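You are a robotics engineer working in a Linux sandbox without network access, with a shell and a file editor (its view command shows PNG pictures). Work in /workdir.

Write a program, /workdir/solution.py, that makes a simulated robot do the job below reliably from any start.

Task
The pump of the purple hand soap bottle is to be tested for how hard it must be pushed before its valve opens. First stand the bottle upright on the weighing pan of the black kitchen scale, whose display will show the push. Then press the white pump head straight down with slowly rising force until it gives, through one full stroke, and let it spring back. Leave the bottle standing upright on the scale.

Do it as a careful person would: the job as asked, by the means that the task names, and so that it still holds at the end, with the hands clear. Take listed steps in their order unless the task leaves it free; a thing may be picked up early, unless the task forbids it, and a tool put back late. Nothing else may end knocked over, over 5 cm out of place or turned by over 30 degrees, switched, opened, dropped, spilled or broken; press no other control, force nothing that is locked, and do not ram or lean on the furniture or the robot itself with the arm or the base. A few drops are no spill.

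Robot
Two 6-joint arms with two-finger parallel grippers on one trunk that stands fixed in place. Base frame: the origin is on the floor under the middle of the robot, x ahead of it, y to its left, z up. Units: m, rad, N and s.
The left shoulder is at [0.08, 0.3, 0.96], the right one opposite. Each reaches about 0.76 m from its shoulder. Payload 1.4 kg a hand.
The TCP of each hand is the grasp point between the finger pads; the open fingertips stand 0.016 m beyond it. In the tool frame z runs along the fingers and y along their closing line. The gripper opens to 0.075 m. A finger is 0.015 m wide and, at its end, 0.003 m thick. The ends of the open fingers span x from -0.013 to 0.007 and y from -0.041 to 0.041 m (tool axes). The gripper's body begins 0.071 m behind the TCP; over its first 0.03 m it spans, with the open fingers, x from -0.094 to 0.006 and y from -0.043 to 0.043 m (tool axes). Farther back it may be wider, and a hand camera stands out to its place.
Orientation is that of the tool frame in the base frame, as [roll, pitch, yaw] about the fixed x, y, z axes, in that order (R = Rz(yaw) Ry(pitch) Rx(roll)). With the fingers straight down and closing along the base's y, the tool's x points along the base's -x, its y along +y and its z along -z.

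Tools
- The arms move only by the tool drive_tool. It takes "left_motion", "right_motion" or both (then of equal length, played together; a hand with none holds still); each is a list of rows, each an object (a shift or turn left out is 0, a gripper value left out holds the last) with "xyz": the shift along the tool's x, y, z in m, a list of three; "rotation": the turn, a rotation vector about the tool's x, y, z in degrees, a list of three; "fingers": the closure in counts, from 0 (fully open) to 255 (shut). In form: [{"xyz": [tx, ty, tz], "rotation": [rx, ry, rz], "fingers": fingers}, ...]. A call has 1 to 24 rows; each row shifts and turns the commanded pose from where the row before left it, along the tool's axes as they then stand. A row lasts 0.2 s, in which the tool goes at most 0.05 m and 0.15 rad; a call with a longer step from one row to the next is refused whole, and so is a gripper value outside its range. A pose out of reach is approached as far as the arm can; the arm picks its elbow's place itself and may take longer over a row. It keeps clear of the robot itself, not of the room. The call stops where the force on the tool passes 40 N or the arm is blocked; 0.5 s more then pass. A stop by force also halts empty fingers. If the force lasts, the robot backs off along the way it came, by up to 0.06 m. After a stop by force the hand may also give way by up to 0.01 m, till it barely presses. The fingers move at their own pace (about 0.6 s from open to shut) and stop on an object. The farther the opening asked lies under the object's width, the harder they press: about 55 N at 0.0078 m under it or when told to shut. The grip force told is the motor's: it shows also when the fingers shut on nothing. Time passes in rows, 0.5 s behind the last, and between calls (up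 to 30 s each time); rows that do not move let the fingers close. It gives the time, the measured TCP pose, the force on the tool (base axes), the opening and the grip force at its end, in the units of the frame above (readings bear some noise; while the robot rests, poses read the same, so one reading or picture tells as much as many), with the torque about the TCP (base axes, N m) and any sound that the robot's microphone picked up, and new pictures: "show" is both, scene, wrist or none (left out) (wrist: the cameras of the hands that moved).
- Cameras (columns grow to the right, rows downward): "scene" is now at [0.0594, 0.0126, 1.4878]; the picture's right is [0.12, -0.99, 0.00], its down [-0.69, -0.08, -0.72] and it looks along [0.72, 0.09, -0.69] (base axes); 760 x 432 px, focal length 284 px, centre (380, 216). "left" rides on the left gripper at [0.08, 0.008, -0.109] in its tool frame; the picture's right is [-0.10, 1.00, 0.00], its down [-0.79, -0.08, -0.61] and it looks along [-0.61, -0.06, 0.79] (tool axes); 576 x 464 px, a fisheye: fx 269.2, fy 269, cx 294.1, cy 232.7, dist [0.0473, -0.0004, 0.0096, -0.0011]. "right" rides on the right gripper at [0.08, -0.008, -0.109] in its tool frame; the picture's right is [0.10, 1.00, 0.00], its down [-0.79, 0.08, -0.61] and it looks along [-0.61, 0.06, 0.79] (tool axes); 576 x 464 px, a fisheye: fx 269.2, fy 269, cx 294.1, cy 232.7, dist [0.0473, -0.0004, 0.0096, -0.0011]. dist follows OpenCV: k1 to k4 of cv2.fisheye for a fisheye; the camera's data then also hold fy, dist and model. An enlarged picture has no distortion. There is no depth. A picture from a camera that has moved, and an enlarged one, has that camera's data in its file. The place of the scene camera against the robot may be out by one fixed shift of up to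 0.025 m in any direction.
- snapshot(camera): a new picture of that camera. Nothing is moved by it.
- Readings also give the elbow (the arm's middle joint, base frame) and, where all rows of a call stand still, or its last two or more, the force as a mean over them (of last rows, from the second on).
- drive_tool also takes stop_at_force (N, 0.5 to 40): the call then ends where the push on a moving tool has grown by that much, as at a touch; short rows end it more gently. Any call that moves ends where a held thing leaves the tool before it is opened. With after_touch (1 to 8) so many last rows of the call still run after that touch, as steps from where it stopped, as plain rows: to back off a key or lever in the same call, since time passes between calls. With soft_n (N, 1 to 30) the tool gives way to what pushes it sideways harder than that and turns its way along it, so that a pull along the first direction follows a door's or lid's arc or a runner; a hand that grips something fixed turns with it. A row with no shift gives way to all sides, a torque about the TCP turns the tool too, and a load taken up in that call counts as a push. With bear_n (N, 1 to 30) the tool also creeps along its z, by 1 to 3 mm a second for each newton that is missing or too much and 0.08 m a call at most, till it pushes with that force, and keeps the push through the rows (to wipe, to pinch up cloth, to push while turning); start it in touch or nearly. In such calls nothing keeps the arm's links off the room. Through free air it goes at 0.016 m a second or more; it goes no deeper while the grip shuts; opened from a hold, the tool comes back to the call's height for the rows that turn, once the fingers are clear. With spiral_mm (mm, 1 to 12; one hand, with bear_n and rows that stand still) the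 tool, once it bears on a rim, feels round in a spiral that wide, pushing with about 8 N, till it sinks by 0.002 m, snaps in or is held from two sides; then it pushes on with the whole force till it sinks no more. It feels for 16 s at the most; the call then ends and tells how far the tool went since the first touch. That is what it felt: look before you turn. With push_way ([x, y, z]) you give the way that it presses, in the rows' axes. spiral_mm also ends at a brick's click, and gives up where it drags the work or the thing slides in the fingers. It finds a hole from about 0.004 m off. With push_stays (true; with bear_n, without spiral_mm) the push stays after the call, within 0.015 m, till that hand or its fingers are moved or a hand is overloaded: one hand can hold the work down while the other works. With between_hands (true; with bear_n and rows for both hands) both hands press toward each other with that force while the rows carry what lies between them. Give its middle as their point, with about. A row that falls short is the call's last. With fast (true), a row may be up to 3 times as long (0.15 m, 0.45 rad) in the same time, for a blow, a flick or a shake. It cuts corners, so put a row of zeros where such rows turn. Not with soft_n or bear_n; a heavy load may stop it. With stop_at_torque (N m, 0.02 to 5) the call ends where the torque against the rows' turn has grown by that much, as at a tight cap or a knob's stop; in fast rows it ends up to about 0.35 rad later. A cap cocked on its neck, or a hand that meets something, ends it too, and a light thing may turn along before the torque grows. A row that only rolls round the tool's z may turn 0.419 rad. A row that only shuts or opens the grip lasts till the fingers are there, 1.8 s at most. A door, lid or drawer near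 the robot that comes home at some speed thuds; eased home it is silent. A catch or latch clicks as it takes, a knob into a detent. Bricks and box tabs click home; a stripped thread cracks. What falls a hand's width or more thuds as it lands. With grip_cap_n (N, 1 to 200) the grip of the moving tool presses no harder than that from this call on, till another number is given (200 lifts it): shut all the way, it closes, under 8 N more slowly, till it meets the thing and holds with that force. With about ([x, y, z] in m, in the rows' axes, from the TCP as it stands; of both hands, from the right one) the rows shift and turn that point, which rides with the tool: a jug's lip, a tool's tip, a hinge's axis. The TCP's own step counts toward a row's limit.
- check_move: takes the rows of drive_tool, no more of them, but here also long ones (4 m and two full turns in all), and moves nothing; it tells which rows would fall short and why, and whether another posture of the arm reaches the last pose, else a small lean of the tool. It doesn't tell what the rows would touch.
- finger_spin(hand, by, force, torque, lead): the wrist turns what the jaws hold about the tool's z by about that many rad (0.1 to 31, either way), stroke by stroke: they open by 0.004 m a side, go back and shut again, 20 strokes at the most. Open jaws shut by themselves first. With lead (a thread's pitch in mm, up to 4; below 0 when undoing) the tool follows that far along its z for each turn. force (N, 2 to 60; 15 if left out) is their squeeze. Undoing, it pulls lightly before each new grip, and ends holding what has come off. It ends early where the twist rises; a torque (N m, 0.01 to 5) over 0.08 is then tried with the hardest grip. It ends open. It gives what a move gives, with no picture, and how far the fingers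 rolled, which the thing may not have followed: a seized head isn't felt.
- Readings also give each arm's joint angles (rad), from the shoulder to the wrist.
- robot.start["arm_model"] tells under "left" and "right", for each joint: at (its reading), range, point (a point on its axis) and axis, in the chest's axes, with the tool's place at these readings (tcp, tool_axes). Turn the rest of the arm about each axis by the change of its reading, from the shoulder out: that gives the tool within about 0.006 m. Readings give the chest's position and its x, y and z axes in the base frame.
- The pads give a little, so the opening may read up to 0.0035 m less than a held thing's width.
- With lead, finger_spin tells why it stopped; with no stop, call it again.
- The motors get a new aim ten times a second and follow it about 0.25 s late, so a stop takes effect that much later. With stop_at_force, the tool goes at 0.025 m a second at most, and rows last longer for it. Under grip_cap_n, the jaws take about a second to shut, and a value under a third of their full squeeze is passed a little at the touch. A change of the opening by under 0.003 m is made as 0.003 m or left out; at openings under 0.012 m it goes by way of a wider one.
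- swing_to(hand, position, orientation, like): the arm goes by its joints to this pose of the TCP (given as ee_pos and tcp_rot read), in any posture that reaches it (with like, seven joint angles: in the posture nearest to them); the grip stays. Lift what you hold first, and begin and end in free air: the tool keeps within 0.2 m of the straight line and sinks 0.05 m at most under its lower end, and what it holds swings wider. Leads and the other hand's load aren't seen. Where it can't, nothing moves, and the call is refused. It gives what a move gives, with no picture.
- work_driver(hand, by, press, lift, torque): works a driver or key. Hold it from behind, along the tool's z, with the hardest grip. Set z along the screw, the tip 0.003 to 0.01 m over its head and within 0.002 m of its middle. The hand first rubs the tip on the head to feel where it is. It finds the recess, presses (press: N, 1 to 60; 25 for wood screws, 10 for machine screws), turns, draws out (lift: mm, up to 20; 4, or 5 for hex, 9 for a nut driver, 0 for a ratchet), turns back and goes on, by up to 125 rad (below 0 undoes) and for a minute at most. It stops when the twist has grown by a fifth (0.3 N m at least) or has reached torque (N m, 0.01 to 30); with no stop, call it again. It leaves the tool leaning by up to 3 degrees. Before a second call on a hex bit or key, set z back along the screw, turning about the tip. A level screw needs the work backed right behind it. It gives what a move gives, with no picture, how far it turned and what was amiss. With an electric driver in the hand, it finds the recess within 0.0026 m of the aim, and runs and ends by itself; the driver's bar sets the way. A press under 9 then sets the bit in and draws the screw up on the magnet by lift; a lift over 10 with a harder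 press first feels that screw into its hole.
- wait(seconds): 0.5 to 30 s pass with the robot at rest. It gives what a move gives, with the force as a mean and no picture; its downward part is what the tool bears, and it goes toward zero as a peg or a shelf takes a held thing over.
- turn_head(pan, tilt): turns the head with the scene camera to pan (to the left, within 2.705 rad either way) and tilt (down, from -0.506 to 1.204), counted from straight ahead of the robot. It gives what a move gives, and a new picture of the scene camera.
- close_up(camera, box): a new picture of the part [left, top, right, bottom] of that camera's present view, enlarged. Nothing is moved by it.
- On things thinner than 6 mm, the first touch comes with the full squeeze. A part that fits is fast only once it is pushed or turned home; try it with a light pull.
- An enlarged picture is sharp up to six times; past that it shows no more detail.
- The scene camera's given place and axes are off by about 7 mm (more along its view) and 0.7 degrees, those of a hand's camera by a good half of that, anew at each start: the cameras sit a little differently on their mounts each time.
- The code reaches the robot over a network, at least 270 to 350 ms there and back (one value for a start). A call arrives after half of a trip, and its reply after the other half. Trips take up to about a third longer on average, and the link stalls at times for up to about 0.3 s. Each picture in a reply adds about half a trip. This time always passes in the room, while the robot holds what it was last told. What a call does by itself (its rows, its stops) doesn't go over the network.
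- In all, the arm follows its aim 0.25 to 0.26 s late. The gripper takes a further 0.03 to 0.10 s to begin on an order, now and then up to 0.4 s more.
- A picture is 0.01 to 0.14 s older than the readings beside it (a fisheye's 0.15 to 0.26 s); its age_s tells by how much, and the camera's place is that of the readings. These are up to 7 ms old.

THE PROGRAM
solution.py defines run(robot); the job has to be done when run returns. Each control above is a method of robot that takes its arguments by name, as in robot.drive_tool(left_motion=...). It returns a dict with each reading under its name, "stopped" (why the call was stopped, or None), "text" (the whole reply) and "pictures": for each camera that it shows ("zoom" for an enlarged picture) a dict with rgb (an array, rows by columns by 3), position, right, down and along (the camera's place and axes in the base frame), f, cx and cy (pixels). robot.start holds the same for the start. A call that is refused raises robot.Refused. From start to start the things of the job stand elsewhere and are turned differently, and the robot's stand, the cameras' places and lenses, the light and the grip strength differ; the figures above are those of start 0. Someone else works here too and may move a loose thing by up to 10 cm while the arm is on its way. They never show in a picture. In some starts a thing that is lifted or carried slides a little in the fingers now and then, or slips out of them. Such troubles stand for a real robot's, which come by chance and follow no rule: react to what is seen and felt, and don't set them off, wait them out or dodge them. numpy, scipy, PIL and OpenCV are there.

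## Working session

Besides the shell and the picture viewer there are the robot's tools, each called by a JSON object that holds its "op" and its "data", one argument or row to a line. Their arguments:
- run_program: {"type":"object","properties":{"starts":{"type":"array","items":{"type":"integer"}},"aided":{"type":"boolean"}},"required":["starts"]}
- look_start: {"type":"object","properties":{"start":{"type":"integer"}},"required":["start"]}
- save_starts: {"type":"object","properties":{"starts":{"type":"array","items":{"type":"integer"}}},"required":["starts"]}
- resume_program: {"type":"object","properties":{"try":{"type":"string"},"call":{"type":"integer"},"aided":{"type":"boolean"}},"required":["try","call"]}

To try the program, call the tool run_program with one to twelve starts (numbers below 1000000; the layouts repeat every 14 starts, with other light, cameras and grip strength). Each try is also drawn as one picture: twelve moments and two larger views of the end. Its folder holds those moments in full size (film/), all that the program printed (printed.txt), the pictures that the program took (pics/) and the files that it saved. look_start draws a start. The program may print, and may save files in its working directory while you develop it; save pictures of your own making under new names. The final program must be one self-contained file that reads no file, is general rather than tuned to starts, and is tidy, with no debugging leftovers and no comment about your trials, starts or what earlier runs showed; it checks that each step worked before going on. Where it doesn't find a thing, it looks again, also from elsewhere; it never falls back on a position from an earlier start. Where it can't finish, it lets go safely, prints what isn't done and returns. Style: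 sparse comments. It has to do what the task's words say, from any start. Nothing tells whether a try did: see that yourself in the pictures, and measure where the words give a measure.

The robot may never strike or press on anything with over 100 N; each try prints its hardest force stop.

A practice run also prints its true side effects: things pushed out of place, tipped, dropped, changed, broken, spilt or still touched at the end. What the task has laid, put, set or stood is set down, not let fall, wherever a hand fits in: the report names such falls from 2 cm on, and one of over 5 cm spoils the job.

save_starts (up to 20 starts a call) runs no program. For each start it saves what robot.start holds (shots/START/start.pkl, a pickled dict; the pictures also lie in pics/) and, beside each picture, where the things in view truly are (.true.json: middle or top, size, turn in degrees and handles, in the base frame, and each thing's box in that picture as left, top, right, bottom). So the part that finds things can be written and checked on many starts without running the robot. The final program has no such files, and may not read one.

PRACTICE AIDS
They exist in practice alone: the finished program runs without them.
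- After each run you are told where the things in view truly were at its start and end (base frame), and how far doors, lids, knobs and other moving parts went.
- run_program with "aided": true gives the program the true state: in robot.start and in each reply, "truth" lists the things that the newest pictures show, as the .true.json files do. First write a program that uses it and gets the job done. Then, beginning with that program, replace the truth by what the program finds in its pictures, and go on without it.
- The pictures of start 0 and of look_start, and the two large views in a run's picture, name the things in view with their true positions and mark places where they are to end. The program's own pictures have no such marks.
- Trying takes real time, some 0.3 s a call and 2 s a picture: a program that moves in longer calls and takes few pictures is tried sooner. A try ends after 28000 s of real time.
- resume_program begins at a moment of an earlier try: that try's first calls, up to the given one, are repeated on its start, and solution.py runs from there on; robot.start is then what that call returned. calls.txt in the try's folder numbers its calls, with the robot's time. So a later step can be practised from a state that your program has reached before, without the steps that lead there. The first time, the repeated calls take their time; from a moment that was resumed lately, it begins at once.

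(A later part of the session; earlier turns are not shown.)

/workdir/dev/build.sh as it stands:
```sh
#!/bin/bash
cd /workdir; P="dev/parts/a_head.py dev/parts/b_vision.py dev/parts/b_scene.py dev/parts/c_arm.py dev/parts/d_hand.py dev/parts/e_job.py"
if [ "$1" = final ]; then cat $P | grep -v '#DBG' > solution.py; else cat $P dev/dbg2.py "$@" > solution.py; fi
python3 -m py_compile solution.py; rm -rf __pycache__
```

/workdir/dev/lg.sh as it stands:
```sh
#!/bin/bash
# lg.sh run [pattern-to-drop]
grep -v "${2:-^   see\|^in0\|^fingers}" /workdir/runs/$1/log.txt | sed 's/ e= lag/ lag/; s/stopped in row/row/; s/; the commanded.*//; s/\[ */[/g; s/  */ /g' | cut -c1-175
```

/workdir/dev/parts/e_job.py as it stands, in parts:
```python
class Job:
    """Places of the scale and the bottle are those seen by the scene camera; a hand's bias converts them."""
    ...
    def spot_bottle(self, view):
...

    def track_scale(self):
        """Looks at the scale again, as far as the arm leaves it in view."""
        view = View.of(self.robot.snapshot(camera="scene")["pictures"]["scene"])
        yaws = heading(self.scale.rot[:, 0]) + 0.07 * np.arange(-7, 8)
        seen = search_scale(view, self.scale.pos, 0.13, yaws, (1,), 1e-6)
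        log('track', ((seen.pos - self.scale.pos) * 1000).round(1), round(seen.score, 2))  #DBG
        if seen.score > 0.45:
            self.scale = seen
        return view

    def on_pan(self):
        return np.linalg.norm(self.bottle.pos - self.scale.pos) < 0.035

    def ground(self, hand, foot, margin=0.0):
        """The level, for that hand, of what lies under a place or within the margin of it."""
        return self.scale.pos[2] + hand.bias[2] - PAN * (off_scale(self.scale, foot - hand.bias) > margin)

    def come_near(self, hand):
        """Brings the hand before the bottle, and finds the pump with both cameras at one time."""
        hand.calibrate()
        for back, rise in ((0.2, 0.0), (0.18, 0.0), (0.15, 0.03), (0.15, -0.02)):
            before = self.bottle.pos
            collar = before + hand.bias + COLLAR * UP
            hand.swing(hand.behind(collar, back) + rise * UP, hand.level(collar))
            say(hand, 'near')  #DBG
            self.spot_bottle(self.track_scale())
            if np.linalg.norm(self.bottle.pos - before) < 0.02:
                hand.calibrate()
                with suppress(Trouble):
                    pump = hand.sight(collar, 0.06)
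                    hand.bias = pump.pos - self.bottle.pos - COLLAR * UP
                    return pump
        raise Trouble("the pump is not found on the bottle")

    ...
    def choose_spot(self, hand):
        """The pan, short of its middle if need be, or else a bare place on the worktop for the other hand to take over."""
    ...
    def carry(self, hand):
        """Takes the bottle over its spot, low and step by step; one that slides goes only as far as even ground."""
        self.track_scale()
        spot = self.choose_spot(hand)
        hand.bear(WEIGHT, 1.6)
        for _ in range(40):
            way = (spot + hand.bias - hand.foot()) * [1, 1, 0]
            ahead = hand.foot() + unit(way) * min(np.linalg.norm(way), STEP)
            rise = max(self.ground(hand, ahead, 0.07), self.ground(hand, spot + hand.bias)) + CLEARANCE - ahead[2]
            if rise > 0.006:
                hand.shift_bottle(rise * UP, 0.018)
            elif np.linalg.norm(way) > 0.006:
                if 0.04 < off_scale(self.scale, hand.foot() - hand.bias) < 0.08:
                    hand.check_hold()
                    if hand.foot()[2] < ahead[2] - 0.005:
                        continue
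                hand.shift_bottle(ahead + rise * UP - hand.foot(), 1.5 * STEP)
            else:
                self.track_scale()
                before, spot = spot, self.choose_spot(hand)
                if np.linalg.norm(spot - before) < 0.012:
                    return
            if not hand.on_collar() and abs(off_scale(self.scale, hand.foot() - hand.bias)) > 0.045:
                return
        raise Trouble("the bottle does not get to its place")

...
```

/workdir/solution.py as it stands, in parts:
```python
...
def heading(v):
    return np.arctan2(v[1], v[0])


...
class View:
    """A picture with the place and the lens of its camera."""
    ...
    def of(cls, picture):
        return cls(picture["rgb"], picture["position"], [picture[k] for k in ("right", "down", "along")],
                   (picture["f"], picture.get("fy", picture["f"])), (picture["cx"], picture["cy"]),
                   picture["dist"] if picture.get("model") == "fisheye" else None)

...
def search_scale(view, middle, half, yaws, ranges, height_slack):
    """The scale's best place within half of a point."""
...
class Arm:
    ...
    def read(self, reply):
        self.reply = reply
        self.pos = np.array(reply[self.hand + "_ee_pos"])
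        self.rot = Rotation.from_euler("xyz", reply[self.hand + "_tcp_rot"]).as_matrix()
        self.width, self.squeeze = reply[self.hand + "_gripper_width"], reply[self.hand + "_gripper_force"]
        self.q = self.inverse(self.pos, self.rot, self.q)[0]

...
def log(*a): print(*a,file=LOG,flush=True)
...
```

```bash
cd /workdir; for r in 036_start18 036_start21 036_start23; do echo == $r; dev/lg.sh $r | grep "^grip\|^step\|TROUBLE\|^open\|held" | sed 's/ e=\[[^]]*\]//; s/ lag=[0-9]*//; s/ L=.* w=/ w=/' | cut -c1-130 | awk '/^grip/{n++} n<3' | head -34; done
```

```text
== 036_start18
grip l t=37.3 p=[0.5869 0.0147 1.1022] pitch=-6.8 w=0.0328 | ([0.6, 0.019, 0.997], -90.0, 0) -0.0 
 held [1. 0.1 -4.7] 0.77 [-3.1 -0.5]
step l t=43.6 p=[0.5891 0.0137 1.1139] pitch=-6.7 w=0.0328 | ([0.602, 0.018, 1.004], -90.0, 1) -0.0 
step l t=44.7 p=[0.5888 0.0453 1.1462] pitch=-10.4 w=0.0268 | ([0.606, 0.036, 0.999], -75.0, 5) -0.0 
 held [52.8 0.4 9.8] 0.44 [5.6 -0.5]
 held [54.7 0.4 9.4] 0.44 [1.9 -0.5]
step l t=50.3 p=[0.6051 0.0384 1.1587] pitch=-7.2 w=0.0174 | ([0.626, 0.037, 1.0], -44.0, 5) -0.0 
step l t=51.5 p=[0.6047 0.0367 1.1579] pitch=-8.4 w=0.0174 | ([0.629, 0.036, 0.999], -44.0, 4) -0.0 
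step l t=52.6 p=[0.6085 0.0363 1.1576] pitch=-8.1 w=0.0174 | ([0.632, 0.034, 0.999], -44.0, 4) -0.0 
step l t=53.7 p=[0.6116 0.0353 1.1577] pitch=-8.3 w=0.0174 | ([0.636, 0.033, 0.999], -44.0, 4) -0.0 
step l t=54.8 p=[0.6144 0.0341 1.158 ] pitch=-8.3 w=0.0174 | ([0.638, 0.032, 0.999], -44.0, 4) -0.0 
step l t=55.9 p=[0.6178 0.0327 1.158 ] pitch=-8.2 w=0.0174 | ([0.641, 0.03, 0.999], -44.0, 4) -0.0 
step l t=57.0 p=[0.6213 0.0313 1.1579] pitch=-8.1 w=0.0174 | ([0.645, 0.029, 0.999], -44.0, 4) -0.0 
step l t=58.0 p=[0.624 0.0306 1.1581] pitch=-8.1 w=0.0174 | ([0.648, 0.028, 0.999], -44.0, 4) -0.0 
step l t=59.1 p=[0.6264 0.0296 1.1583] pitch=-8.0 w=0.0174 | ([0.65, 0.027, 1.0], -44.0, 5) -0.0 
open l t=63.9 p=[0.6274 0.0291 1.1571] pitch=-7.9 w=0.0749 | ([0.644, 0.029, 0.997], -44.0, 0) -0.0 
grip l t=104.6 p=[0.6295 0.0236 1.0994] pitch=-4.7 w=0.033 | ([0.644, 0.029, 0.997], -44.0, 0) -0.0 
 held [-2.9 -0.7 -3. ] 0.72 [-0.8 0.2]
step l t=110.8 p=[0.6304 0.0215 1.1122] pitch=-4.5 w=0.033 | ([0.644, 0.027, 1.006], -44.0, 1) -0.0 
step l t=111.9 p=[0.6272 0.0504 1.1061] pitch=-3.7 w=0.033 | ([0.639, 0.055, 1.0], -42.0, 1) -0.0 
step l t=113.0 p=[0.626 0.0516 1.1213] pitch=-4.2 w=0.033 | ([0.638, 0.055, 1.015], -42.0, 1) -0.0 
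step l t=114.1 p=[0.6254 0.0509 1.1331] pitch=-4.5 w=0.033 | ([0.638, 0.055, 1.026], -42.0, 1) -0.0 
step l t=115.3 p=[0.6219 0.0813 1.1343] pitch=-4.6 w=0.033 | ([0.634, 0.085, 1.029], -39.0, 1) -0.0 
 held [-3.2 0.3 -3. ] 0.72 [-0.4 0.2]
step l t=117.7 p=[0.6183 0.1097 1.1301] pitch=-3.7 w=0.033 | ([0.629, 0.114, 1.025], -37.0, 1) -0.0 
step l t=118.8 p=[0.614 0.1413 1.133 ] pitch=-4.0 w=0.033 | ([0.625, 0.145, 1.027], -34.0, 1) -0.0 
step l t=119.9 p=[0.6097 0.1711 1.1335] pitch=-3.8 w=0.033 | ([0.62, 0.174, 1.028], -31.0, 1) -0.0 
step l t=121.0 p=[0.6061 0.2004 1.1322] pitch=-3.3 w=0.033 | ([0.615, 0.204, 1.027], -28.0, 2) -0.0 
step l t=122.1 p=[0.6028 0.2325 1.1333] pitch=-3.1 w=0.033 | ([0.611, 0.233, 1.028], -25.0, 2) -0.0 
step l t=123.8 p=[0.6014 0.2309 1.124 ] pitch=-3.8 w=0.033 | ([0.61, 0.233, 1.021], -25.0, 2) -0.0 
step l t=124.9 p=[0.6024 0.2304 1.1189] pitch=-3.7 w=0.033 | ([0.612, 0.233, 1.016], -25.0, 2) -0.0 
open l t=129.7 p=[0.6024 0.2306 1.1189] pitch=-4.1 w=0.0749 | ([0.61, 0.231, 1.015], -25.0, 0) -0.0 
== 036_start21
grip r t=41.1 p=[0.7094 -0.1244 1.0703] pitch=0.1 w=0.0328 | ([0.699, -0.13, 0.997], -90.0, 0) -0.0 
 held [-0.5 0.1 -3. ] 0.67 [-3.4 -0. ]
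step r t=47.0 p=[0.7113 -0.124 1.084 ] pitch=0.1 w=0.0328 | ([0.7, -0.129, 1.007], -89.0, 1) -0.0 
step r t=48.1 p=[0.6834 -0.1087 1.0833] pitch=0.3 w=0.0328 | ([0.672, -0.113, 1.006], -87.0, 1) -0.0 
step r t=49.3 p=[0.6541 -0.0951 1.0847] pitch=0.2 w=0.0328 | ([0.643, -0.1, 1.008], -85.0, 1) -0.0 
step r t=50.4 p=[0.6248 -0.0847 1.0858] pitch=-0.4 w=0.0328 | ([0.614, -0.089, 1.009], -83.0, 0) -0.0 
step r t=52.0 p=[0.6243 -0.0852 1.0771] pitch=-0.6 w=0.0328 | ([0.614, -0.089, 1.002], -82.0, 0) -0.0 
step r t=53.1 p=[0.6251 -0.086 1.0735] pitch=-0.4 w=0.0328 | ([0.614, -0.09, 0.998], -83.0, 0) -0.0 
step r t=54.1 p=[0.6244 -0.0857 1.0725] pitch=-0.6 w=0.0328 | ([0.613, -0.089, 0.997], -82.0, 0) -0.0 
open r t=58.9 p=[0.6246 -0.085 1.0721] pitch=-0.7 w=0.0745 | ([0.614, -0.089, 0.997], -82.0, 0) -0.0 
grip l t=94.7 p=[0.6249 -0.0943 1.0763] pitch=-0.8 w=0.0328 | ([0.614, -0.089, 0.997], -82.0, 0) -0.0 
 held [0.1 -1.5 -3.6] 0.65 [-2.6 -0. ]
step l t=100.5 p=[0.6257 -0.0997 1.116 ] pitch=-5.1 w=0.0345 | ([0.614, -0.092, 0.997], -82.0, 0) -0.0 
TROUBLE the left arm was stopped: stopped (left hand): the held thing left the tool
open l t=104.7 p=[0.623 -0.0967 1.1481] pitch=-9.2 w=0.0748 | ([0.613, -0.093, 0.997], -70.0, 0) -0.0 
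TROUBLE the bottle has slipped out of the fingers
== 036_start23
grip l t=40.8 p=[0.4978 -0.0883 1.0927] pitch=-4.3 w=0.0328 | ([0.502, -0.08, 0.997], -90.0, 0) -0.0 
 held [2.1 0.3 -5.5] 0.73 [-3.4 -0.7]
step l t=46.9 p=[0.4997 -0.0903 1.1039] pitch=-4.2 w=0.0328 | ([0.503, -0.082, 1.004], -90.0, 1) -0.0 
step l t=48.0 p=[0.502 -0.0588 1.1128] pitch=-4.9 w=0.0328 | ([0.504, -0.053, 1.014], -88.0, 0) -0.0 
step l t=49.1 p=[0.5054 -0.0291 1.1067] pitch=-4.0 w=0.0328 | ([0.507, -0.022, 1.008], -85.0, 1) -0.0 
step l t=50.2 p=[0.5045 -0.0287 1.1246] pitch=-4.2 w=0.0328 | ([0.506, -0.022, 1.025], -85.0, 1) -0.0 
 held [1.9 0.1 -5.2] 0.75 [-3. -0.7]
step l t=52.5 p=[0.5047 0.0017 1.1293] pitch=-4.5 w=0.0328 | ([0.506, 0.006, 1.031], -83.0, 1) -0.0 
 held [2.2 0.2 -5.4] 0.76 [-3.3 -0.7]
step l t=54.8 p=[0.5074 0.0321 1.1262] pitch=-4.0 w=0.0328 | ([0.507, 0.036, 1.028], -80.0, 1) -0.0 
step l t=55.9 p=[0.508 0.0617 1.1278] pitch=-4.1 w=0.0328 | ([0.508, 0.065, 1.029], -77.0, 1) -0.0 
step l t=57.0 p=[0.5096 0.0921 1.1256] pitch=-3.6 w=0.0328 | ([0.509, 0.095, 1.028], -74.0, 1) -0.0 
step l t=58.1 p=[0.5109 0.1226 1.1283] pitch=-4.0 w=0.0328 | ([0.51, 0.125, 1.031], -71.0, 2) -0.0 
step l t=59.1 p=[0.5111 0.1348 1.1262] pitch=-3.6 w=0.0328 | ([0.509, 0.135, 1.028], -69.0, 2) -0.0 
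step l t=60.8 p=[0.5109 0.1345 1.1135] pitch=-3.7 w=0.0328 | ([0.51, 0.136, 1.016], -69.0, 2) -0.0 
open l t=66.3 p=[0.5112 0.1346 1.1128] pitch=-3.9 w=0.0749 | ([0.508, 0.134, 1.015], -69.0, 0) -0.0 
```

```bash
cd /workdir; python3 - <<'E'
p='dev/parts/e_job.py'; s=open(p).read()
old=s[s.index("    def track_scale(self):"):s.index("    def on_pan(self):")]
new='''    def scene(self):
        return View.of(self.robot.snapshot(camera="scene")["pictures"]["scene"])

    def track_scale(self, view):
        """Looks for the scale near its last place; tells whether the arm leaves enough of it in view."""
        yaws = heading(self.scale.rot[:, 0]) + 0.07 * np.arange(-7, 8)
        seen = search_scale(view, self.scale.pos, 0.13, yaws, (1,), 1e-6)
        shift = np.linalg.norm(seen.pos - self.scale.pos)
        log('track', ((seen.pos - self.scale.pos) * 1000).round(1), round(seen.score, 2))  #DBG
        if seen.score > 0.45 and shift < 0.14:
            self.scale = seen
        return self.scale is seen or shift < 0.01

'''
s=s.replace(old,new)
s=s.replace("((0.2, 0.0), (0.18, 0.0), (0.15, 0.03), (0.15, -0.02))","((0.2, 0.012), (0.18, 0.012), (0.15, 0.035), (0.15, 0.0))")
s=s.replace("""            self.spot_bottle(self.track_scale())
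""","""            view = self.scene()
            self.track_scale(view)
            self.spot_bottle(view)
""")
s=s.replace("""        self.track_scale()
        spot = self.choose_spot(hand)
        hand.bear""","""        self.track_scale(self.scene())
        spot = self.choose_spot(hand)
        hand.bear""")
s=s.replace("""                self.track_scale()
                before, spot = spot, self.choose_spot(hand)
""","""                before, spot = spot, self.choose_spot(hand) if self.track_scale(self.scene()) else self.bottle.pos
""")
s=s.replace('''"""Takes the bottle over its spot, low and step by step; one that slides goes only as far as even ground."""''',
'''"""Takes the bottle over its spot, low and step by step, or back if the scale is not seen there.

        A bottle that slides in the fingers goes only as far as even ground.
        """''')
open(p,'w').write(s)
E
cat > dev/inj_move.py <<'E'
def run(robot):
    rng=np.random.default_rng(int(abs(robot.start['left_ee_pos'][0]*1e4+robot.start['right_ee_pos'][1]*1e5+robot.start['left_contact_force'][0]*77))+SEED)
    mode=MODES[rng.integers(len(MODES))]
    a=rng.uniform(0,2*np.pi); d=rng.uniform(0.05,0.1); off=np.array([d*np.cos(a),d*np.sin(a),0])
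    print('INJECT',mode,off.round(3)); log('INJECT',mode,off)
    job=Job(robot); state={'n':0,'t':0}
    if mode=='survey':
        s0=job.survey
        def survey():
            s0(); state['n']+=1
            if state['n']==1: job.bottle.pos=job.bottle.pos+off
        job.survey=survey
    if mode in('near','near2'):
        c0=job.come_near
        def come_near(hand):
            pump=c0(hand)
            if not state['n'] and (mode=='near' or job.on_pan()): pump.pos=pump.pos+off; state['n']=1
            return pump
        job.come_near=come_near
    if mode=='scale':
        k0=job.carry; t0=job.track_scale
        def carry(hand):
            if not state['n']:
                state['n']=1
                def track(view):
                    r=t0(view); job.scale.pos=job.scale.pos+off; job.track_scale=t0; return r
                job.track_scale=track
            k0(hand)
        job.carry=carry
    job.run()
E
echo "SEED=0; MODES=['survey','near','scale']" > dev/cfg.py; dev/build.sh dev/cfg.py dev/inj_move.py; grep -n "track_scale" solution.py
```

```text
805:    def track_scale(self, view):
831:            self.track_scale(view)
895:        self.track_scale(self.scene())
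911:                before, spot = spot, self.choose_spot(hand) if self.track_scale(self.scene()) else self.bottle.pos
1010:        k0=job.carry; t0=job.track_scale
1015:                    r=t0(view); job.scale.pos=job.scale.pos+off; job.track_scale=t0; return r
1016:                job.track_scale=track
```

{"op": "run_program", "data": {
  "starts": [32,33,34,36,38,39,40,42,44,45]
}}

```text
start 32: the program ran to its end; ended at 201 s after 148 calls; force stops 0; side effects: none; picture: runs/042_start32/film.png
truly, at the start (base frame, m): hand soap bottle middle [0.6, 0.019, 0.997], turned -90.0 degrees; kitchen scale pan top [0.618, 0.239, 0.932], turned -90.0 degrees; soap pump middle [0.603, 0.011, 1.121], slid to -0.0 (shut 0.0, open 0.013); kitchen scale tare button middle [0.514, 0.184, 0.933], slid to -0.0 (shut 0.0, open 0.002); disposal switch middle [0.318, -0.42, 0.78], turned to -6.0 degrees (shut -6.0, open 6.0); kitchen scale middle [0.6, 0.239, 0.923], turned -90.0 degrees; soap pump collar middle [0.6, 0.019, 1.009], turned -90.0 degrees
truly, at the end (base frame, m): hand soap bottle middle [0.607, 0.23, 1.015], turned -68.0 degrees; kitchen scale pan top [0.618, 0.239, 0.932], turned -90.0 degrees; soap pump middle [0.612, 0.224, 1.139], slid to -0.0 (shut 0.0, open 0.013); soap pump collar middle [0.607, 0.23, 1.027], turned -68.0 degrees; kitchen scale tare button middle [0.514, 0.184, 0.933], slid to -0.0 (shut 0.0, open 0.002); disposal switch middle [0.318, -0.42, 0.78], turned to -6.0 degrees (shut -6.0, open 6.0); kitchen scale middle [0.6, 0.239, 0.923], turned -90.0 degrees; spray button middle [0.664, -0.633, 1.156], slid to -0.0 (shut 0.0, open 0.003); spray head middle [0.683, -0.644, 1.15], slid to -0.0 (shut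 0.0, open 0.07)
truly, parts that move: soap pump slides from 0 (shut) to 13 (open) mm: -0 at the start, -0 to 13 on the way, -0 at the end; kitchen scale tare button slides from 0 (shut) to 2 (open) mm: -0 at the start, -0 to -0 on the way, -0 at the end; disposal switch turns from -6 (shut) to 6 (open) degrees: -6 at the start, -6 to -6 on the way, -6 at the end; spray button slides from 0 (shut) to 3 (open) mm: -0 at the start, -0 to -0 on the way, -0 at the end; spray head slides from 0 (shut) to 70 (open) mm: -0 at the start, -0 to -0 on the way, -0 at the end
INJECT near [-0.048 -0.075  0.   ]
Trouble: the left hand does not see the pump
Done

start 33: the program ran to its end; ended at 159 s after 126 calls; force stops 0; side effects: none; picture: runs/042_start33/film.png
truly, at the start (base frame, m): hand soap bottle middle [0.542, -0.13, 0.997], turned -90.0 degrees; kitchen scale pan top [0.56, 0.09, 0.932], turned -90.0 degrees; soap pump middle [0.545, -0.138, 1.121], slid to -0.0 (shut 0.0, open 0.013); disposal switch middle [0.368, -0.42, 0.78], turned to -6.0 degrees (shut -6.0, open 6.0); kitchen scale tare button middle [0.456, 0.035, 0.933], slid to -0.0 (shut 0.0, open 0.002); kitchen scale middle [0.542, 0.09, 0.923], turned -90.0 degrees; left base unit door middle [0.384, 0.281, 0.521], turned to 0.0 degrees (shut 0.0, open 108.0); soap pump collar middle [0.542, -0.13, 1.009], turned -90.0 degrees
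truly, at the end (base frame, m): hand soap bottle middle [0.558, 0.096, 1.015], turned -71.0 degrees; kitchen scale pan top [0.56, 0.09, 0.932], turned -90.0 degrees; soap pump middle [0.563, 0.089, 1.139], slid to -0.0 (shut 0.0, open 0.013); disposal switch middle [0.368, -0.42, 0.78], turned to -6.0 degrees (shut -6.0, open 6.0); soap pump collar middle [0.558, 0.096, 1.027], turned -71.0 degrees
truly, parts that move: soap pump slides from 0 (shut) to 13 (open) mm: -0 at the start, -0 to 13 on the way, -0 at the end; disposal switch turns from -6 (shut) to 6 (open) degrees: -6 at the start, -6 to -6 on the way, -6 at the end; kitchen scale tare button slides from 0 (shut) to 2 (open) mm: -0 at the start, -0 to -0 on the way, -0 at the end; left base unit door turns from 0 (shut) to 108 (open) degrees: 0 at the start, 0 to 0 on the way, 0 at the end
INJECT survey [-0.046  0.045  0.   ]
Done

start 34: the program ran to its end; ended at 271 s after 198 calls; force stops 0; side effects: none; picture: runs/042_start34/film.png
truly, at the start (base frame, m): hand soap bottle middle [0.6, 0.097, 0.997], turned -90.0 degrees; kitchen scale pan top [0.618, 0.317, 0.932], turned -90.0 degrees; soap pump middle [0.603, 0.089, 1.121], slid to -0.0 (shut 0.0, open 0.013); kitchen scale tare button middle [0.514, 0.262, 0.933], slid to -0.0 (shut 0.0, open 0.002); disposal switch middle [0.318, -0.37, 0.78], turned to -6.0 degrees (shut -6.0, open 6.0); kitchen scale middle [0.6, 0.317, 0.923], turned -90.0 degrees; soap pump collar middle [0.6, 0.097, 1.009], turned -90.0 degrees
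truly, at the end (base frame, m): hand soap bottle middle [0.622, 0.315, 1.015], turned -24.0 degrees; kitchen scale pan top [0.618, 0.317, 0.932], turned -90.0 degrees; soap pump middle [0.63, 0.314, 1.139], slid to -0.0 (shut 0.0, open 0.013); kitchen scale tare button middle [0.514, 0.262, 0.933], slid to -0.0 (shut 0.0, open 0.002); soap pump collar middle [0.622, 0.315, 1.027], turned -24.0 degrees; disposal switch middle [0.318, -0.37, 0.78], turned to -6.0 degrees (shut -6.0, open 6.0); kitchen scale middle [0.6, 0.317, 0.923], turned -90.0 degrees; spray button middle [0.664, -0.583, 1.156], slid to -0.0 (shut 0.0, open 0.003); spray head middle [0.683, -0.594, 1.15], slid to -0.0 (shut 0.0, open 0.07)
truly, parts that move: soap pump slides from 0 (shut) to 13 (open) mm: -0 at the start, -0 to 13 on the way, -0 at the end; kitchen scale tare button slides from 0 (shut) to 2 (open) mm: -0 at the start, -0 to -0 on the way, -0 at the end; disposal switch turns from -6 (shut) to 6 (open) degrees: -6 at the start, -6 to -6 on the way, -6 at the end; spray button slides from 0 (shut) to 3 (open) mm: -0 at the start, -0 to -0 on the way, -0 at the end; spray head slides from 0 (shut) to 70 (open) mm: -0 at the start, -0 to -0 on the way, -0 at the end
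INJECT scale [-0.05  -0.068  0.   ]
Trouble: the bottle has slipped out of the fingers
Done

start 36: the program ran to its end; ended at 182 s after 142 calls; force stops 0; side effects: none; picture: runs/042_start36/film.png
truly, at the start (base frame, m): hand soap bottle middle [0.6, -0.203, 0.997], turned -90.0 degrees; kitchen scale pan top [0.618, 0.017, 0.932], turned -90.0 degrees; soap pump middle [0.603, -0.211, 1.121], slid to -0.0 (shut 0.0, open 0.013); disposal switch middle [0.318, -0.42, 0.78], turned to -6.0 degrees (shut -6.0, open 6.0); kitchen scale tare button middle [0.514, -0.038, 0.933], slid to -0.0 (shut 0.0, open 0.002); kitchen scale middle [0.6, 0.017, 0.923], turned -90.0 degrees; soap pump collar middle [0.6, -0.203, 1.009], turned -90.0 degrees
truly, at the end (base frame, m): hand soap bottle middle [0.623, 0.012, 1.015], turned -70.0 degrees; kitchen scale pan top [0.618, 0.017, 0.932], turned -90.0 degrees; soap pump middle [0.628, 0.006, 1.139], slid to -0.0 (shut 0.0, open 0.013); disposal switch middle [0.318, -0.42, 0.78], turned to -6.0 degrees (shut -6.0, open 6.0); spray button middle [0.664, -0.633, 1.156], slid to -0.0 (shut 0.0, open 0.003); spray head middle [0.683, -0.644, 1.15], slid to -0.0 (shut 0.0, open 0.07)
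truly, parts that move: soap pump slides from 0 (shut) to 13 (open) mm: -0 at the start, -0 to 13 on the way, -0 at the end; disposal switch turns from -6 (shut) to 6 (open) degrees: -6 at the start, -6 to -6 on the way, -6 at the end; kitchen scale tare button slides from 0 (shut) to 2 (open) mm: -0 at the start, -0 to -0 on the way, -0 at the end; spray button slides from 0 (shut) to 3 (open) mm: -0 at the start, -0 to -0 on the way, -0 at the end; spray head slides from 0 (shut) to 70 (open) mm: -0 at the start, -0 to -0 on the way, -0 at the end
INJECT near [ 0.021 -0.075  0.   ]
Trouble: the right hand does not see the pump
Done

start 38: the program ran to its end; ended at 182 s after 133 calls; force stops 0; side effects: none; picture: runs/042_start38/film.png
truly, at the start (base frame, m): hand soap bottle middle [0.6, 0.052, 0.997], turned -90.0 degrees; kitchen scale pan top [0.618, 0.272, 0.932], turned -90.0 degrees; soap pump middle [0.603, 0.044, 1.121], slid to -0.0 (shut 0.0, open 0.013); kitchen scale tare button middle [0.514, 0.217, 0.933], slid to -0.0 (shut 0.0, open 0.002); disposal switch middle [0.318, -0.42, 0.78], turned to -6.0 degrees (shut -6.0, open 6.0); kitchen scale middle [0.6, 0.272, 0.923], turned -90.0 degrees; soap pump collar middle [0.6, 0.052, 1.009], turned -90.0 degrees
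truly, at the end (base frame, m): hand soap bottle middle [0.612, 0.273, 1.015], turned -69.0 degrees; kitchen scale pan top [0.618, 0.272, 0.932], turned -90.0 degrees; soap pump middle [0.618, 0.267, 1.139], slid to -0.0 (shut 0.0, open 0.013); soap pump collar middle [0.612, 0.273, 1.027], turned -68.0 degrees; kitchen scale tare button middle [0.514, 0.217, 0.933], slid to -0.0 (shut 0.0, open 0.002); disposal switch middle [0.318, -0.42, 0.78], turned to -6.0 degrees (shut -6.0, open 6.0); kitchen scale middle [0.6, 0.272, 0.923], turned -90.0 degrees; spray button middle [0.664, -0.633, 1.156], slid to -0.0 (shut 0.0, open 0.003)
truly, parts that move: soap pump slides from 0 (shut) to 13 (open) mm: -0 at the start, -0 to 13 on the way, -0 at the end; kitchen scale tare button slides from 0 (shut) to 2 (open) mm: -0 at the start, -0 to -0 on the way, -0 at the end; disposal switch turns from -6 (shut) to 6 (open) degrees: -6 at the start, -6 to -6 on the way, -6 at the end; spray button slides from 0 (shut) to 3 (open) mm: -0 at the start, -0 to -0 on the way, -0 at the end
INJECT near [ 0.008 -0.053  0.   ]
Trouble: the pump is not where it was seen before
Done

start 39: the program ran to its end; ended at 178 s after 130 calls; force stops 0; side effects: none; picture: runs/042_start39/film.png
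truly, at the start (base frame, m): hand soap bottle middle [0.542, -0.08, 0.997], turned -90.0 degrees; kitchen scale pan top [0.56, 0.14, 0.932], turned -90.0 degrees; soap pump middle [0.545, -0.088, 1.121], slid to -0.0 (shut 0.0, open 0.013); disposal switch middle [0.368, -0.37, 0.78], turned to -6.0 degrees (shut -6.0, open 6.0); kitchen scale tare button middle [0.456, 0.085, 0.933], slid to -0.0 (shut 0.0, open 0.002); kitchen scale middle [0.542, 0.14, 0.923], turned -90.0 degrees; left base unit door middle [0.384, 0.331, 0.521], turned to 0.0 degrees (shut 0.0, open 108.0); soap pump collar middle [0.542, -0.08, 1.009], turned -90.0 degrees
truly, at the end (base frame, m): hand soap bottle middle [0.55, 0.137, 1.015], turned -68.0 degrees; soap pump middle [0.556, 0.131, 1.139], slid to -0.0 (shut 0.0, open 0.013); soap pump collar middle [0.55, 0.137, 1.027], turned -68.0 degrees; disposal switch middle [0.368, -0.37, 0.78], turned to -6.0 degrees (shut -6.0, open 6.0); kitchen scale tare button middle [0.456, 0.085, 0.933], slid to -0.0 (shut 0.0, open 0.002); kitchen scale middle [0.542, 0.14, 0.923], turned -90.0 degrees
truly, parts that move: soap pump slides from 0 (shut) to 13 (open) mm: -0 at the start, -0 to 13 on the way, -0 at the end; disposal switch turns from -6 (shut) to 6 (open) degrees: -6 at the start, -6 to -6 on the way, -6 at the end; kitchen scale tare button slides from 0 (shut) to 2 (open) mm: -0 at the start, -0 to -0 on the way, -0 at the end; left base unit door turns from 0 (shut) to 108 (open) degrees: 0 at the start, 0 to 0 on the way, 0 at the end
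INJECT scale [-0.041 -0.036  0.   ]
Done

start 40: the program ran to its end; ended at 185 s after 145 calls; force stops 0; side effects: none; picture: runs/042_start40/film.png
truly, at the start (base frame, m): hand soap bottle middle [0.667, -0.18, 0.997], turned -90.0 degrees; kitchen scale pan top [0.685, 0.04, 0.932], turned -90.0 degrees; soap pump middle [0.67, -0.188, 1.121], slid to -0.0 (shut 0.0, open 0.013); disposal switch middle [0.318, -0.47, 0.78], turned to -6.0 degrees (shut -6.0, open 6.0); kitchen scale tare button middle [0.581, -0.015, 0.933], slid to -0.0 (shut 0.0, open 0.002)
truly, at the end (base frame, m): hand soap bottle middle [0.684, 0.04, 1.015], turned -72.0 degrees; kitchen scale pan top [0.685, 0.04, 0.932], turned -90.0 degrees; soap pump middle [0.688, 0.034, 1.139], slid to -0.0 (shut 0.0, open 0.013); disposal switch middle [0.318, -0.47, 0.78], turned to -6.0 degrees (shut -6.0, open 6.0); spray button middle [0.664, -0.683, 1.156], slid to -0.0 (shut 0.0, open 0.003)
truly, parts that move: soap pump slides from 0 (shut) to 13 (open) mm: -0 at the start, -0 to 13 on the way, -0 at the end; disposal switch turns from -6 (shut) to 6 (open) degrees: -6 at the start, -6 to -6 on the way, -6 at the end; kitchen scale tare button slides from 0 (shut) to 2 (open) mm: -0 at the start, -0 to -0 on the way, -0 at the end; spray button slides from 0 (shut) to 3 (open) mm: -0 at the start, -0 to -0 on the way, -0 at the end
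INJECT near [-0.071 -0.059  0.   ]
Trouble: the pump is not where it was seen before
Done

start 42: the program ran to its end; ended at 225 s after 176 calls; force stops 0; side effects: none; picture: runs/042_start42/film.png
truly, at the start (base frame, m): hand soap bottle middle [0.6, -0.145, 0.997], turned -90.0 degrees; kitchen scale pan top [0.618, 0.075, 0.932], turned -90.0 degrees; soap pump middle [0.603, -0.153, 1.121], slid to -0.0 (shut 0.0, open 0.013); disposal switch middle [0.318, -0.32, 0.78], turned to -6.0 degrees (shut -6.0, open 6.0); kitchen scale tare button middle [0.514, 0.02, 0.933], slid to -0.0 (shut 0.0, open 0.002); kitchen scale middle [0.6, 0.075, 0.923], turned -90.0 degrees; spray button middle [0.664, -0.533, 1.156], slid to -0.0 (shut 0.0, open 0.003)
truly, at the end (base frame, m): hand soap bottle middle [0.62, 0.074, 1.015], turned -60.0 degrees; kitchen scale pan top [0.618, 0.075, 0.932], turned -90.0 degrees; soap pump middle [0.627, 0.069, 1.139], slid to -0.0 (shut 0.0, open 0.013); disposal switch middle [0.318, -0.32, 0.78], turned to -6.0 degrees (shut -6.0, open 6.0); spray button middle [0.664, -0.533, 1.156], slid to -0.0 (shut 0.0, open 0.003); spray head middle [0.683, -0.544, 1.15], slid to -0.0 (shut 0.0, open 0.07)
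truly, parts that move: soap pump slides from 0 (shut) to 13 (open) mm: -0 at the start, -0 to 13 on the way, -0 at the end; disposal switch turns from -6 (shut) to 6 (open) degrees: -6 at the start, -6 to -6 on the way, -6 at the end; kitchen scale tare button slides from 0 (shut) to 2 (open) mm: -0 at the start, -0 to -0 on the way, -0 at the end; spray button slides from 0 (shut) to 3 (open) mm: -0 at the start, -0 to -0 on the way, -0 at the end; spray head slides from 0 (shut) to 70 (open) mm: -0 at the start, -0 to -0 on the way, -0 at the end
INJECT scale [-0.064 -0.026  0.   ]
Done

start 44: the program ran to its end; ended at 184 s after 141 calls; force stops 0; side effects: none; picture: runs/042_start44/film.png
truly, at the start (base frame, m): hand soap bottle middle [0.43, -0.13, 0.997], turned -90.0 degrees; kitchen scale pan top [0.448, 0.09, 0.932], turned -90.0 degrees; soap pump middle [0.433, -0.138, 1.121], slid to -0.0 (shut 0.0, open 0.013); kitchen scale middle [0.43, 0.09, 0.923], turned -90.0 degrees; disposal switch middle [0.318, -0.42, 0.78], turned to -6.0 degrees (shut -6.0, open 6.0); kitchen scale tare button middle [0.344, 0.035, 0.933], slid to -0.0 (shut 0.0, open 0.002); soap pump collar middle [0.43, -0.13, 1.009], turned -90.0 degrees
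truly, at the end (base frame, m): hand soap bottle middle [0.448, 0.092, 1.015], turned -69.0 degrees; kitchen scale pan top [0.448, 0.09, 0.932], turned -90.0 degrees; soap pump middle [0.453, 0.086, 1.139], slid to -0.0 (shut 0.0, open 0.013); disposal switch middle [0.318, -0.42, 0.78], turned to -6.0 degrees (shut -6.0, open 6.0); soap pump collar middle [0.448, 0.092, 1.027], turned -69.0 degrees; kitchen scale middle [0.43, 0.09, 0.923], turned -90.0 degrees; spray button middle [0.664, -0.633, 1.156], slid to -0.0 (shut 0.0, open 0.003); kitchen scale tare button middle [0.344, 0.035, 0.933], slid to -0.0 (shut 0.0, open 0.002); spray head middle [0.683, -0.644, 1.15], slid to -0.0 (shut 0.0, open 0.07)
truly, parts that move: soap pump slides from 0 (shut) to 13 (open) mm: -0 at the start, -0 to 13 on the way, -0 at the end; disposal switch turns from -6 (shut) to 6 (open) degrees: -6 at the start, -6 to -6 on the way, -6 at the end; kitchen scale tare button slides from 0 (shut) to 2 (open) mm: -0 at the start, -0 to -0 on the way, -0 at the end; spray button slides from 0 (shut) to 3 (open) mm: -0 at the start, -0 to -0 on the way, -0 at the end; spray head slides from 0 (shut) to 70 (open) mm: -0 at the start, -0 to -0 on the way, -0 at the end
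INJECT scale [ 0.072 -0.027  0.   ]
Done

start 45: the program ran to its end; ended at 174 s after 152 calls; force stops 0; side effects: none; picture: runs/042_start45/film.png
truly, at the start (base frame, m): hand soap bottle middle [0.6, 0.13, 0.997], turned -90.0 degrees; kitchen scale pan top [0.618, 0.35, 0.932], turned -90.0 degrees; soap pump middle [0.603, 0.122, 1.121], slid to -0.0 (shut 0.0, open 0.013); kitchen scale tare button middle [0.514, 0.295, 0.933], slid to -0.0 (shut 0.0, open 0.002); disposal switch middle [0.318, -0.32, 0.78], turned to -6.0 degrees (shut -6.0, open 6.0); kitchen scale middle [0.6, 0.35, 0.923], turned -90.0 degrees; soap pump collar middle [0.6, 0.13, 1.009], turned -90.0 degrees
truly, at the end (base frame, m): hand soap bottle middle [0.614, 0.346, 1.015], turned -68.0 degrees; kitchen scale pan top [0.618, 0.35, 0.932], turned -90.0 degrees; soap pump middle [0.62, 0.34, 1.139], slid to -0.0 (shut 0.0, open 0.013); kitchen scale tare button middle [0.514, 0.295, 0.933], slid to -0.0 (shut 0.0, open 0.002); soap pump collar middle [0.614, 0.346, 1.027], turned -68.0 degrees; disposal switch middle [0.318, -0.32, 0.78], turned to -6.0 degrees (shut -6.0, open 6.0); spray button middle [0.664, -0.533, 1.156], slid to -0.0 (shut 0.0, open 0.003); kitchen scale middle [0.6, 0.35, 0.923], turned -90.0 degrees; spray head middle [0.683, -0.544, 1.15], slid to -0.0 (shut 0.0, open 0.07)
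truly, parts that move: soap pump slides from 0 (shut) to 13 (open) mm: -0 at the start, -0 to 13 on the way, -0 at the end; kitchen scale tare button slides from 0 (shut) to 2 (open) mm: -0 at the start, -0 to -0 on the way, -0 at the end; disposal switch turns from -6 (shut) to 6 (open) degrees: -6 at the start, -6 to -6 on the way, -6 at the end; spray head slides from 0 (shut) to 70 (open) mm: -0 at the start, -0 to -0 on the way, -0 at the end; spray button slides from 0 (shut) to 3 (open) mm: -0 at the start, -0 to -0 on the way, -0 at the end
INJECT scale [0.008 0.083 0.   ]
Trouble: the pump is no longer seen under the fingers
Done
```

```bash
cd /workdir; f(){ dev/lg.sh $1 | sed 's/ | None None//; s/ lag=[0-9]*//' ; }; f 042_start45 | tail -42 | cut -c1-120; echo; f 042_start34 | grep -v "^press\|^ stroke\|^ov" | head -40 | cut -c1-120;  echo; f 042_start42 | grep -v "^press\|^ stroke\|^ov" | head -28 | cut -c1-120
```

```text
ov0.02 l t=87.5 p=[0.5129 0.3344 1.1743] pitch=-0.7 L=0.0 Fz=-2.8 w=0.0 
ov0.02 l t=89.9 p=[0.5574 0.3374 1.182 ] pitch=1.0 L=0.0 Fz=-3.2 w=0.0 
ov0.016 l t=92.1 p=[0.5868 0.343 1.1779] pitch=1.0 L=0.0 Fz=-2.5 w=0.0 
ov0.01 l t=94.2 p=[0.6078 0.3464 1.1727] pitch=0.5 L=0.0 Fz=-1.3 w=0.0 
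ov0.005 l t=96.2 p=[0.6076 0.3474 1.1671] pitch=-0.4 L=0.0 Fz=2.2 w=0.0 
poised l t=98.2 p=[0.6082 0.345 1.1651] pitch=-0.1 L=0.0 Fz=0.5 w=0.0 
press l t=101.1 p=[0.6071 0.3445 1.1586] pitch=1.3 L=-1.5 Fz=1.7 w=0.0 
 stroke -0.5 0.8 [0.7 -1.3 -1. ] [1.6 0.1]
press l t=104.6 p=[0.6068 0.345 1.1565] pitch=1.5 L=-3.0 Fz=4.0 w=0.0 
 stroke 1.0 0.83 [0.1 0.3 -0.7] [1.7 0.2]
press l t=108.1 p=[0.6062 0.3445 1.1545] pitch=2.0 L=-4.5 Fz=3.9 w=0.0 
 stroke 2.5 0.8 [0.1 -0. -0.7] [2. 0.2]
press l t=111.6 p=[0.606 0.3447 1.1516] pitch=2.5 L=-6.0 Fz=2.5 w=0.0 
 stroke 4.5 0.81 [-0. 0.5 -0.7] [2.1 0.2]
press l t=115.1 p=[0.6056 0.3447 1.1499] pitch=2.9 L=-7.5 Fz=5.4 w=0.0 
 stroke 5.9 0.82 [-0. -0. -0.6] [1.8 0.1]
press l t=118.7 p=[0.6054 0.3442 1.1479] pitch=3.0 L=-9.0 Fz=7.7 w=0.0 
 stroke 7.3 0.82 [-0.3 -0.4 -0.8] [2.1 0.1]
press l t=122.2 p=[0.6052 0.3447 1.1445] pitch=3.7 L=-10.5 Fz=8.4 w=0.0 
 stroke 8.7 0.81 [-0.5 0.6 -1.9] [2.7 0.2]
press l t=125.7 p=[0.6047 0.3446 1.142 ] pitch=4.2 L=-12.0 Fz=9.0 w=0.0 
 stroke 10.5 0.8 [-0.4 -0.2 -1. ] [3. 0.2]
press l t=129.2 p=[0.6048 0.3454 1.1398] pitch=4.5 L=-13.5 Fz=9.9 w=0.0 
 stroke 12.1 0.82 [-0.2 1.1 -0.7] [2.9 0.2]
press l t=132.7 p=[0.6048 0.3437 1.1388] pitch=4.7 L=-15.0 Fz=12.6 w=0.0 
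 stroke 12.3 0.8 [0.2 -0.7 -0.7] [2.9 0.2]
press l t=136.2 p=[0.605 0.3451 1.1382] pitch=4.7 L=-16.5 Fz=12.3 w=0.0 
 stroke 12.3 0.81 [-0.5 0.8 -0.7] [3.1 0.2]
press l t=139.7 p=[0.6047 0.3448 1.1361] pitch=5.1 L=-18.0 Fz=14.5 w=0.0 
 stroke 12.3 0.79 [-0. -0.4 -2.3] [3.5 0.1]
press l t=143.3 p=[0.605 0.3439 1.1333] pitch=5.5 L=-19.5 Fz=16.1 w=0.0 
 stroke 12.4 0.8 [-1. 0.5 -2.3] [3.5 0.2]
press l t=146.8 p=[0.606 0.3447 1.1291] pitch=6.1 L=-21.0 Fz=16.4 w=0.0 
 stroke 10.7 0.35 [1.4 0.1 -0.4] [4.3 0.5]
 stroke 10.1 0.37 [0.7 0.1 -0.4] [4.2 0.6]
 stroke 10.9 0.34 [1.3 0.1 -0.3] [4.6 0.4]
TROUBLE the pump is no longer seen under the fingers
eased l t=159.6 p=[0.6072 0.3436 1.1602] pitch=0.6 L=0.0 Fz=-2.8 w=0.0 
off l t=162.4 p=[0.5673 0.341 1.18 ] pitch=0.4 L=0.0 Fz=1.5 w=0.0 
 stroke -0.4 0.72 [0.7 0. -0. ] [0.6 0. ]
scale [0.6186 0.3438 0.9342] -0.0 0.85
bottle [0.6123 0.3388 0.9342] [-6. -5. 0.] 43 0.46

INJECT scale [-0.0502 -0.0684 0. ]
scale [0.6149 0.3348 0.9391] -0.5 0.9
bottle [0.5971 0.116 0.9211] [-18. -219. -18.] 178 0.63
near l t=19.7 p=[0.4065 0.1804 1.0884] pitch=0.3 L=0.0 Fz=2.4 w=0.0749 
track [-0.4 0.5 0. ] 0.62
bottle [0.5972 0.116 0.9211] [-17. -219. -18.] 179 0.65
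grip l t=37.2 p=[0.6123 0.0957 1.0697] e=[1.8 0.1 -2.6] pitch=1.0 L=0.0 Fz=0.3 w=0.0331 
 held [-0.1 -0.2 -3.7] 0.66 [-3. 0.4]
bias [0.0115 -0.0194 -0.0103] [4.5 -1. -0.1]
track [102.4 -3.8 -0. ] 0.27
step l t=43.3 p=[0.6142 0.0931 1.084 ] e=[0.4 -2.2 -5.6] pitch=1.3 L=4.6 Fz=-7.1 w=0.0346 
 held [30.9 0.5 -3. ] 0.71 [0.8 0.4]
step l t=47.4 p=[0.6241 0.0916 1.1052] e=[-0.4 1.3 4.5] pitch=0.3 L=4.6 Fz=-6.1 w=0.0173 
unload l t=48.6 p=[0.6243 0.092 1.1047] pitch=0.6 L=0.0 Fz=-3.5 w=0.0173 
unload l t=49.6 p=[0.6248 0.0919 1.104 ] pitch=0.7 L=0.0 Fz=-2.5 w=0.0173 
unload l t=50.7 p=[0.6248 0.0921 1.1035] pitch=0.8 L=0.0 Fz=-0.9 w=0.0175 
unload l t=51.7 p=[0.6255 0.0926 1.1033] pitch=1.1 L=0.0 Fz=-0.6 w=0.0175 
open l t=53.6 p=[0.626 0.0922 1.1042] pitch=0.7 L=0.0 Fz=0.1 w=0.0749 
scale [0.6149 0.3348 0.9392] -0.5 0.9
bottle [0.6101 0.1119 0.9212] [-5. -223. -18.] 41 0.58
near l t=69.0 p=[0.4346 0.1628 1.0803] pitch=1.0 L=0.0 Fz=1.8 w=0.0749 
track [-0.5 0.2 -0. ] 0.6
bottle [0.6097 0.1119 0.9212] [-5. -223. -18.] 42 0.6
grip l t=91.3 p=[0.6249 0.0933 1.0727] e=[1.5 -0.8 0.1] pitch=0.1 L=0.0 Fz=0.9 w=0.0329 
 held [1.7 -0.8 -3.7] 0.67 [-3.4 -0. ]
bias [0.0115 -0.018 -0.0092] [4. -1.4 -0.1]
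track [122.2 131.7 0. ] 0.28
step l t=97.4 p=[0.6249 0.0932 1.1466] e=[-0.8 -0.2 53.3] pitch=-7.5 L=4.6 Fz=-1.2 w=0.0257 
open l t=101.1 p=[0.6233 0.0941 1.1601] pitch=-10.0 L=0.0 Fz=-1.2 w=0.0749 
TROUBLE the bottle has slipped out of the fingers
scale [0.6148 0.3348 0.9393] -0.6 0.9
bottle [0.613 0.1096 0.9213] [-2. -225. -18.] 41 0.58
near l t=116.7 p=[0.4367 0.1616 1.079 ] pitch=0.7 L=0.0 Fz=1.3 w=0.0749 
track [-0.6 0.3 0. ] 0.6
bottle [0.613 0.1097 0.9213] [-1. -225. -18.] 42 0.57
grip l t=136.8 p=[0.6293 0.0906 1.0694] e=[2.6 -1.8 -3.2] pitch=0.3 L=0.0 Fz=0.7 w=0.0326 
 held [-0.7 -0. -5.1] 0.66 [-3.3 0.1]
bias [0.0116 -0.017 -0.0101] [4.4 -1.4 -0.1]
track [129.1 124.2 -0. ] 0.29
step l t=143.0 p=[0.6307 0.0923 1.0776] e=[0.2 1. -12.1] pitch=2.0 L=4.6 Fz=-8.7 w=0.0326 

INJECT scale [-0.0639 -0.0256 0. ]
scale [0.6188 0.0822 0.9379] 0.8 0.87
bottle [0.6037 -0.1408 0.9199] [-15. -223. -18.] 4 0.52
near r t=19.4 p=[0.4124 -0.1957 1.0877] pitch=0.4 L=0.0 Fz=2.3 w=0.075 
track [0.2 -0.1 -0. ] 0.89
bottle [0.6032 -0.1407 0.9199] [-16. -223. -18.] 7 0.49
grip r t=39.3 p=[0.6067 -0.1407 1.0743] e=[2.7 0.7 -3.1] pitch=-0.7 L=0.0 Fz=0.6 w=0.033 
 held [-3.2 0.4 -2.9] 0.68 [-2.1 0.1]
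bias [0.0005 -0.0002 -0.0014] [-0.6 -1. -0. ]
track [0.2 -0. -0. ] 0.89
step r t=44.9 p=[0.6091 -0.1401 1.1053] e=[0.4 0.6 10. ] pitch=-2.3 L=4.6 Fz=-2.8 w=0.027 
 held [17.3 0.6 -10.6] 0.72 [-9.2 0.1]
step r t=49.1 p=[0.5863 -0.1437 1.1011] e=[1.4 1.7 -5.6] pitch=-9.3 L=4.6 Fz=-1.0 w=0.0183 
step r t=50.1 p=[0.5844 -0.1447 1.0999] e=[-0.5 0.7 3.7] pitch=-10.4 L=4.6 Fz=0.3 w=0.0183 
unload r t=51.1 p=[0.5842 -0.1455 1.0984] pitch=-10.2 L=0.0 Fz=-0.3 w=0.0183 
unload r t=52.1 p=[0.5841 -0.1447 1.0978] pitch=-10.2 L=0.0 Fz=1.0 w=0.0183 
unload r t=53.1 p=[0.5843 -0.1448 1.0971] pitch=-10.1 L=0.0 Fz=4.0 w=0.0183 
open r t=54.5 p=[0.5842 -0.1445 1.1001] pitch=-10.8 L=0.0 Fz=0.8 w=0.0749 
scale [0.6199 0.0823 0.9371] 0.7 0.88
bottle [0.5788 -0.141 0.9191] [-41. -223. -18.] 9 0.49
near r t=68.7 p=[0.3903 -0.1969 1.0863] pitch=-0.1 L=0.0 Fz=4.1 w=0.0749 
track [-0.2 -0.1 0. ] 0.87
bottle [0.5788 -0.1409 0.9191] [-41. -223. -18.] 9 0.46
grip r t=94.6 p=[0.5815 -0.143 1.0743] e=[1.7 0.6 -3.3] pitch=-0.6 L=0.0 Fz=0.3 w=0.033 
 held [-2.7 -0. -2.3] 0.69 [-2. 0.2]
bias [0.0004 -0.0023 -0.0011] [-0.5 -1. -0. ]
track [0.2 -0.1 -0. ] 0.89
step r t=100.2 p=[0.5836 -0.1428 1.0857] e=[0.6 -0.6 -9.2] pitch=0.3 L=4.6 Fz=-9.7 w=0.033 
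```

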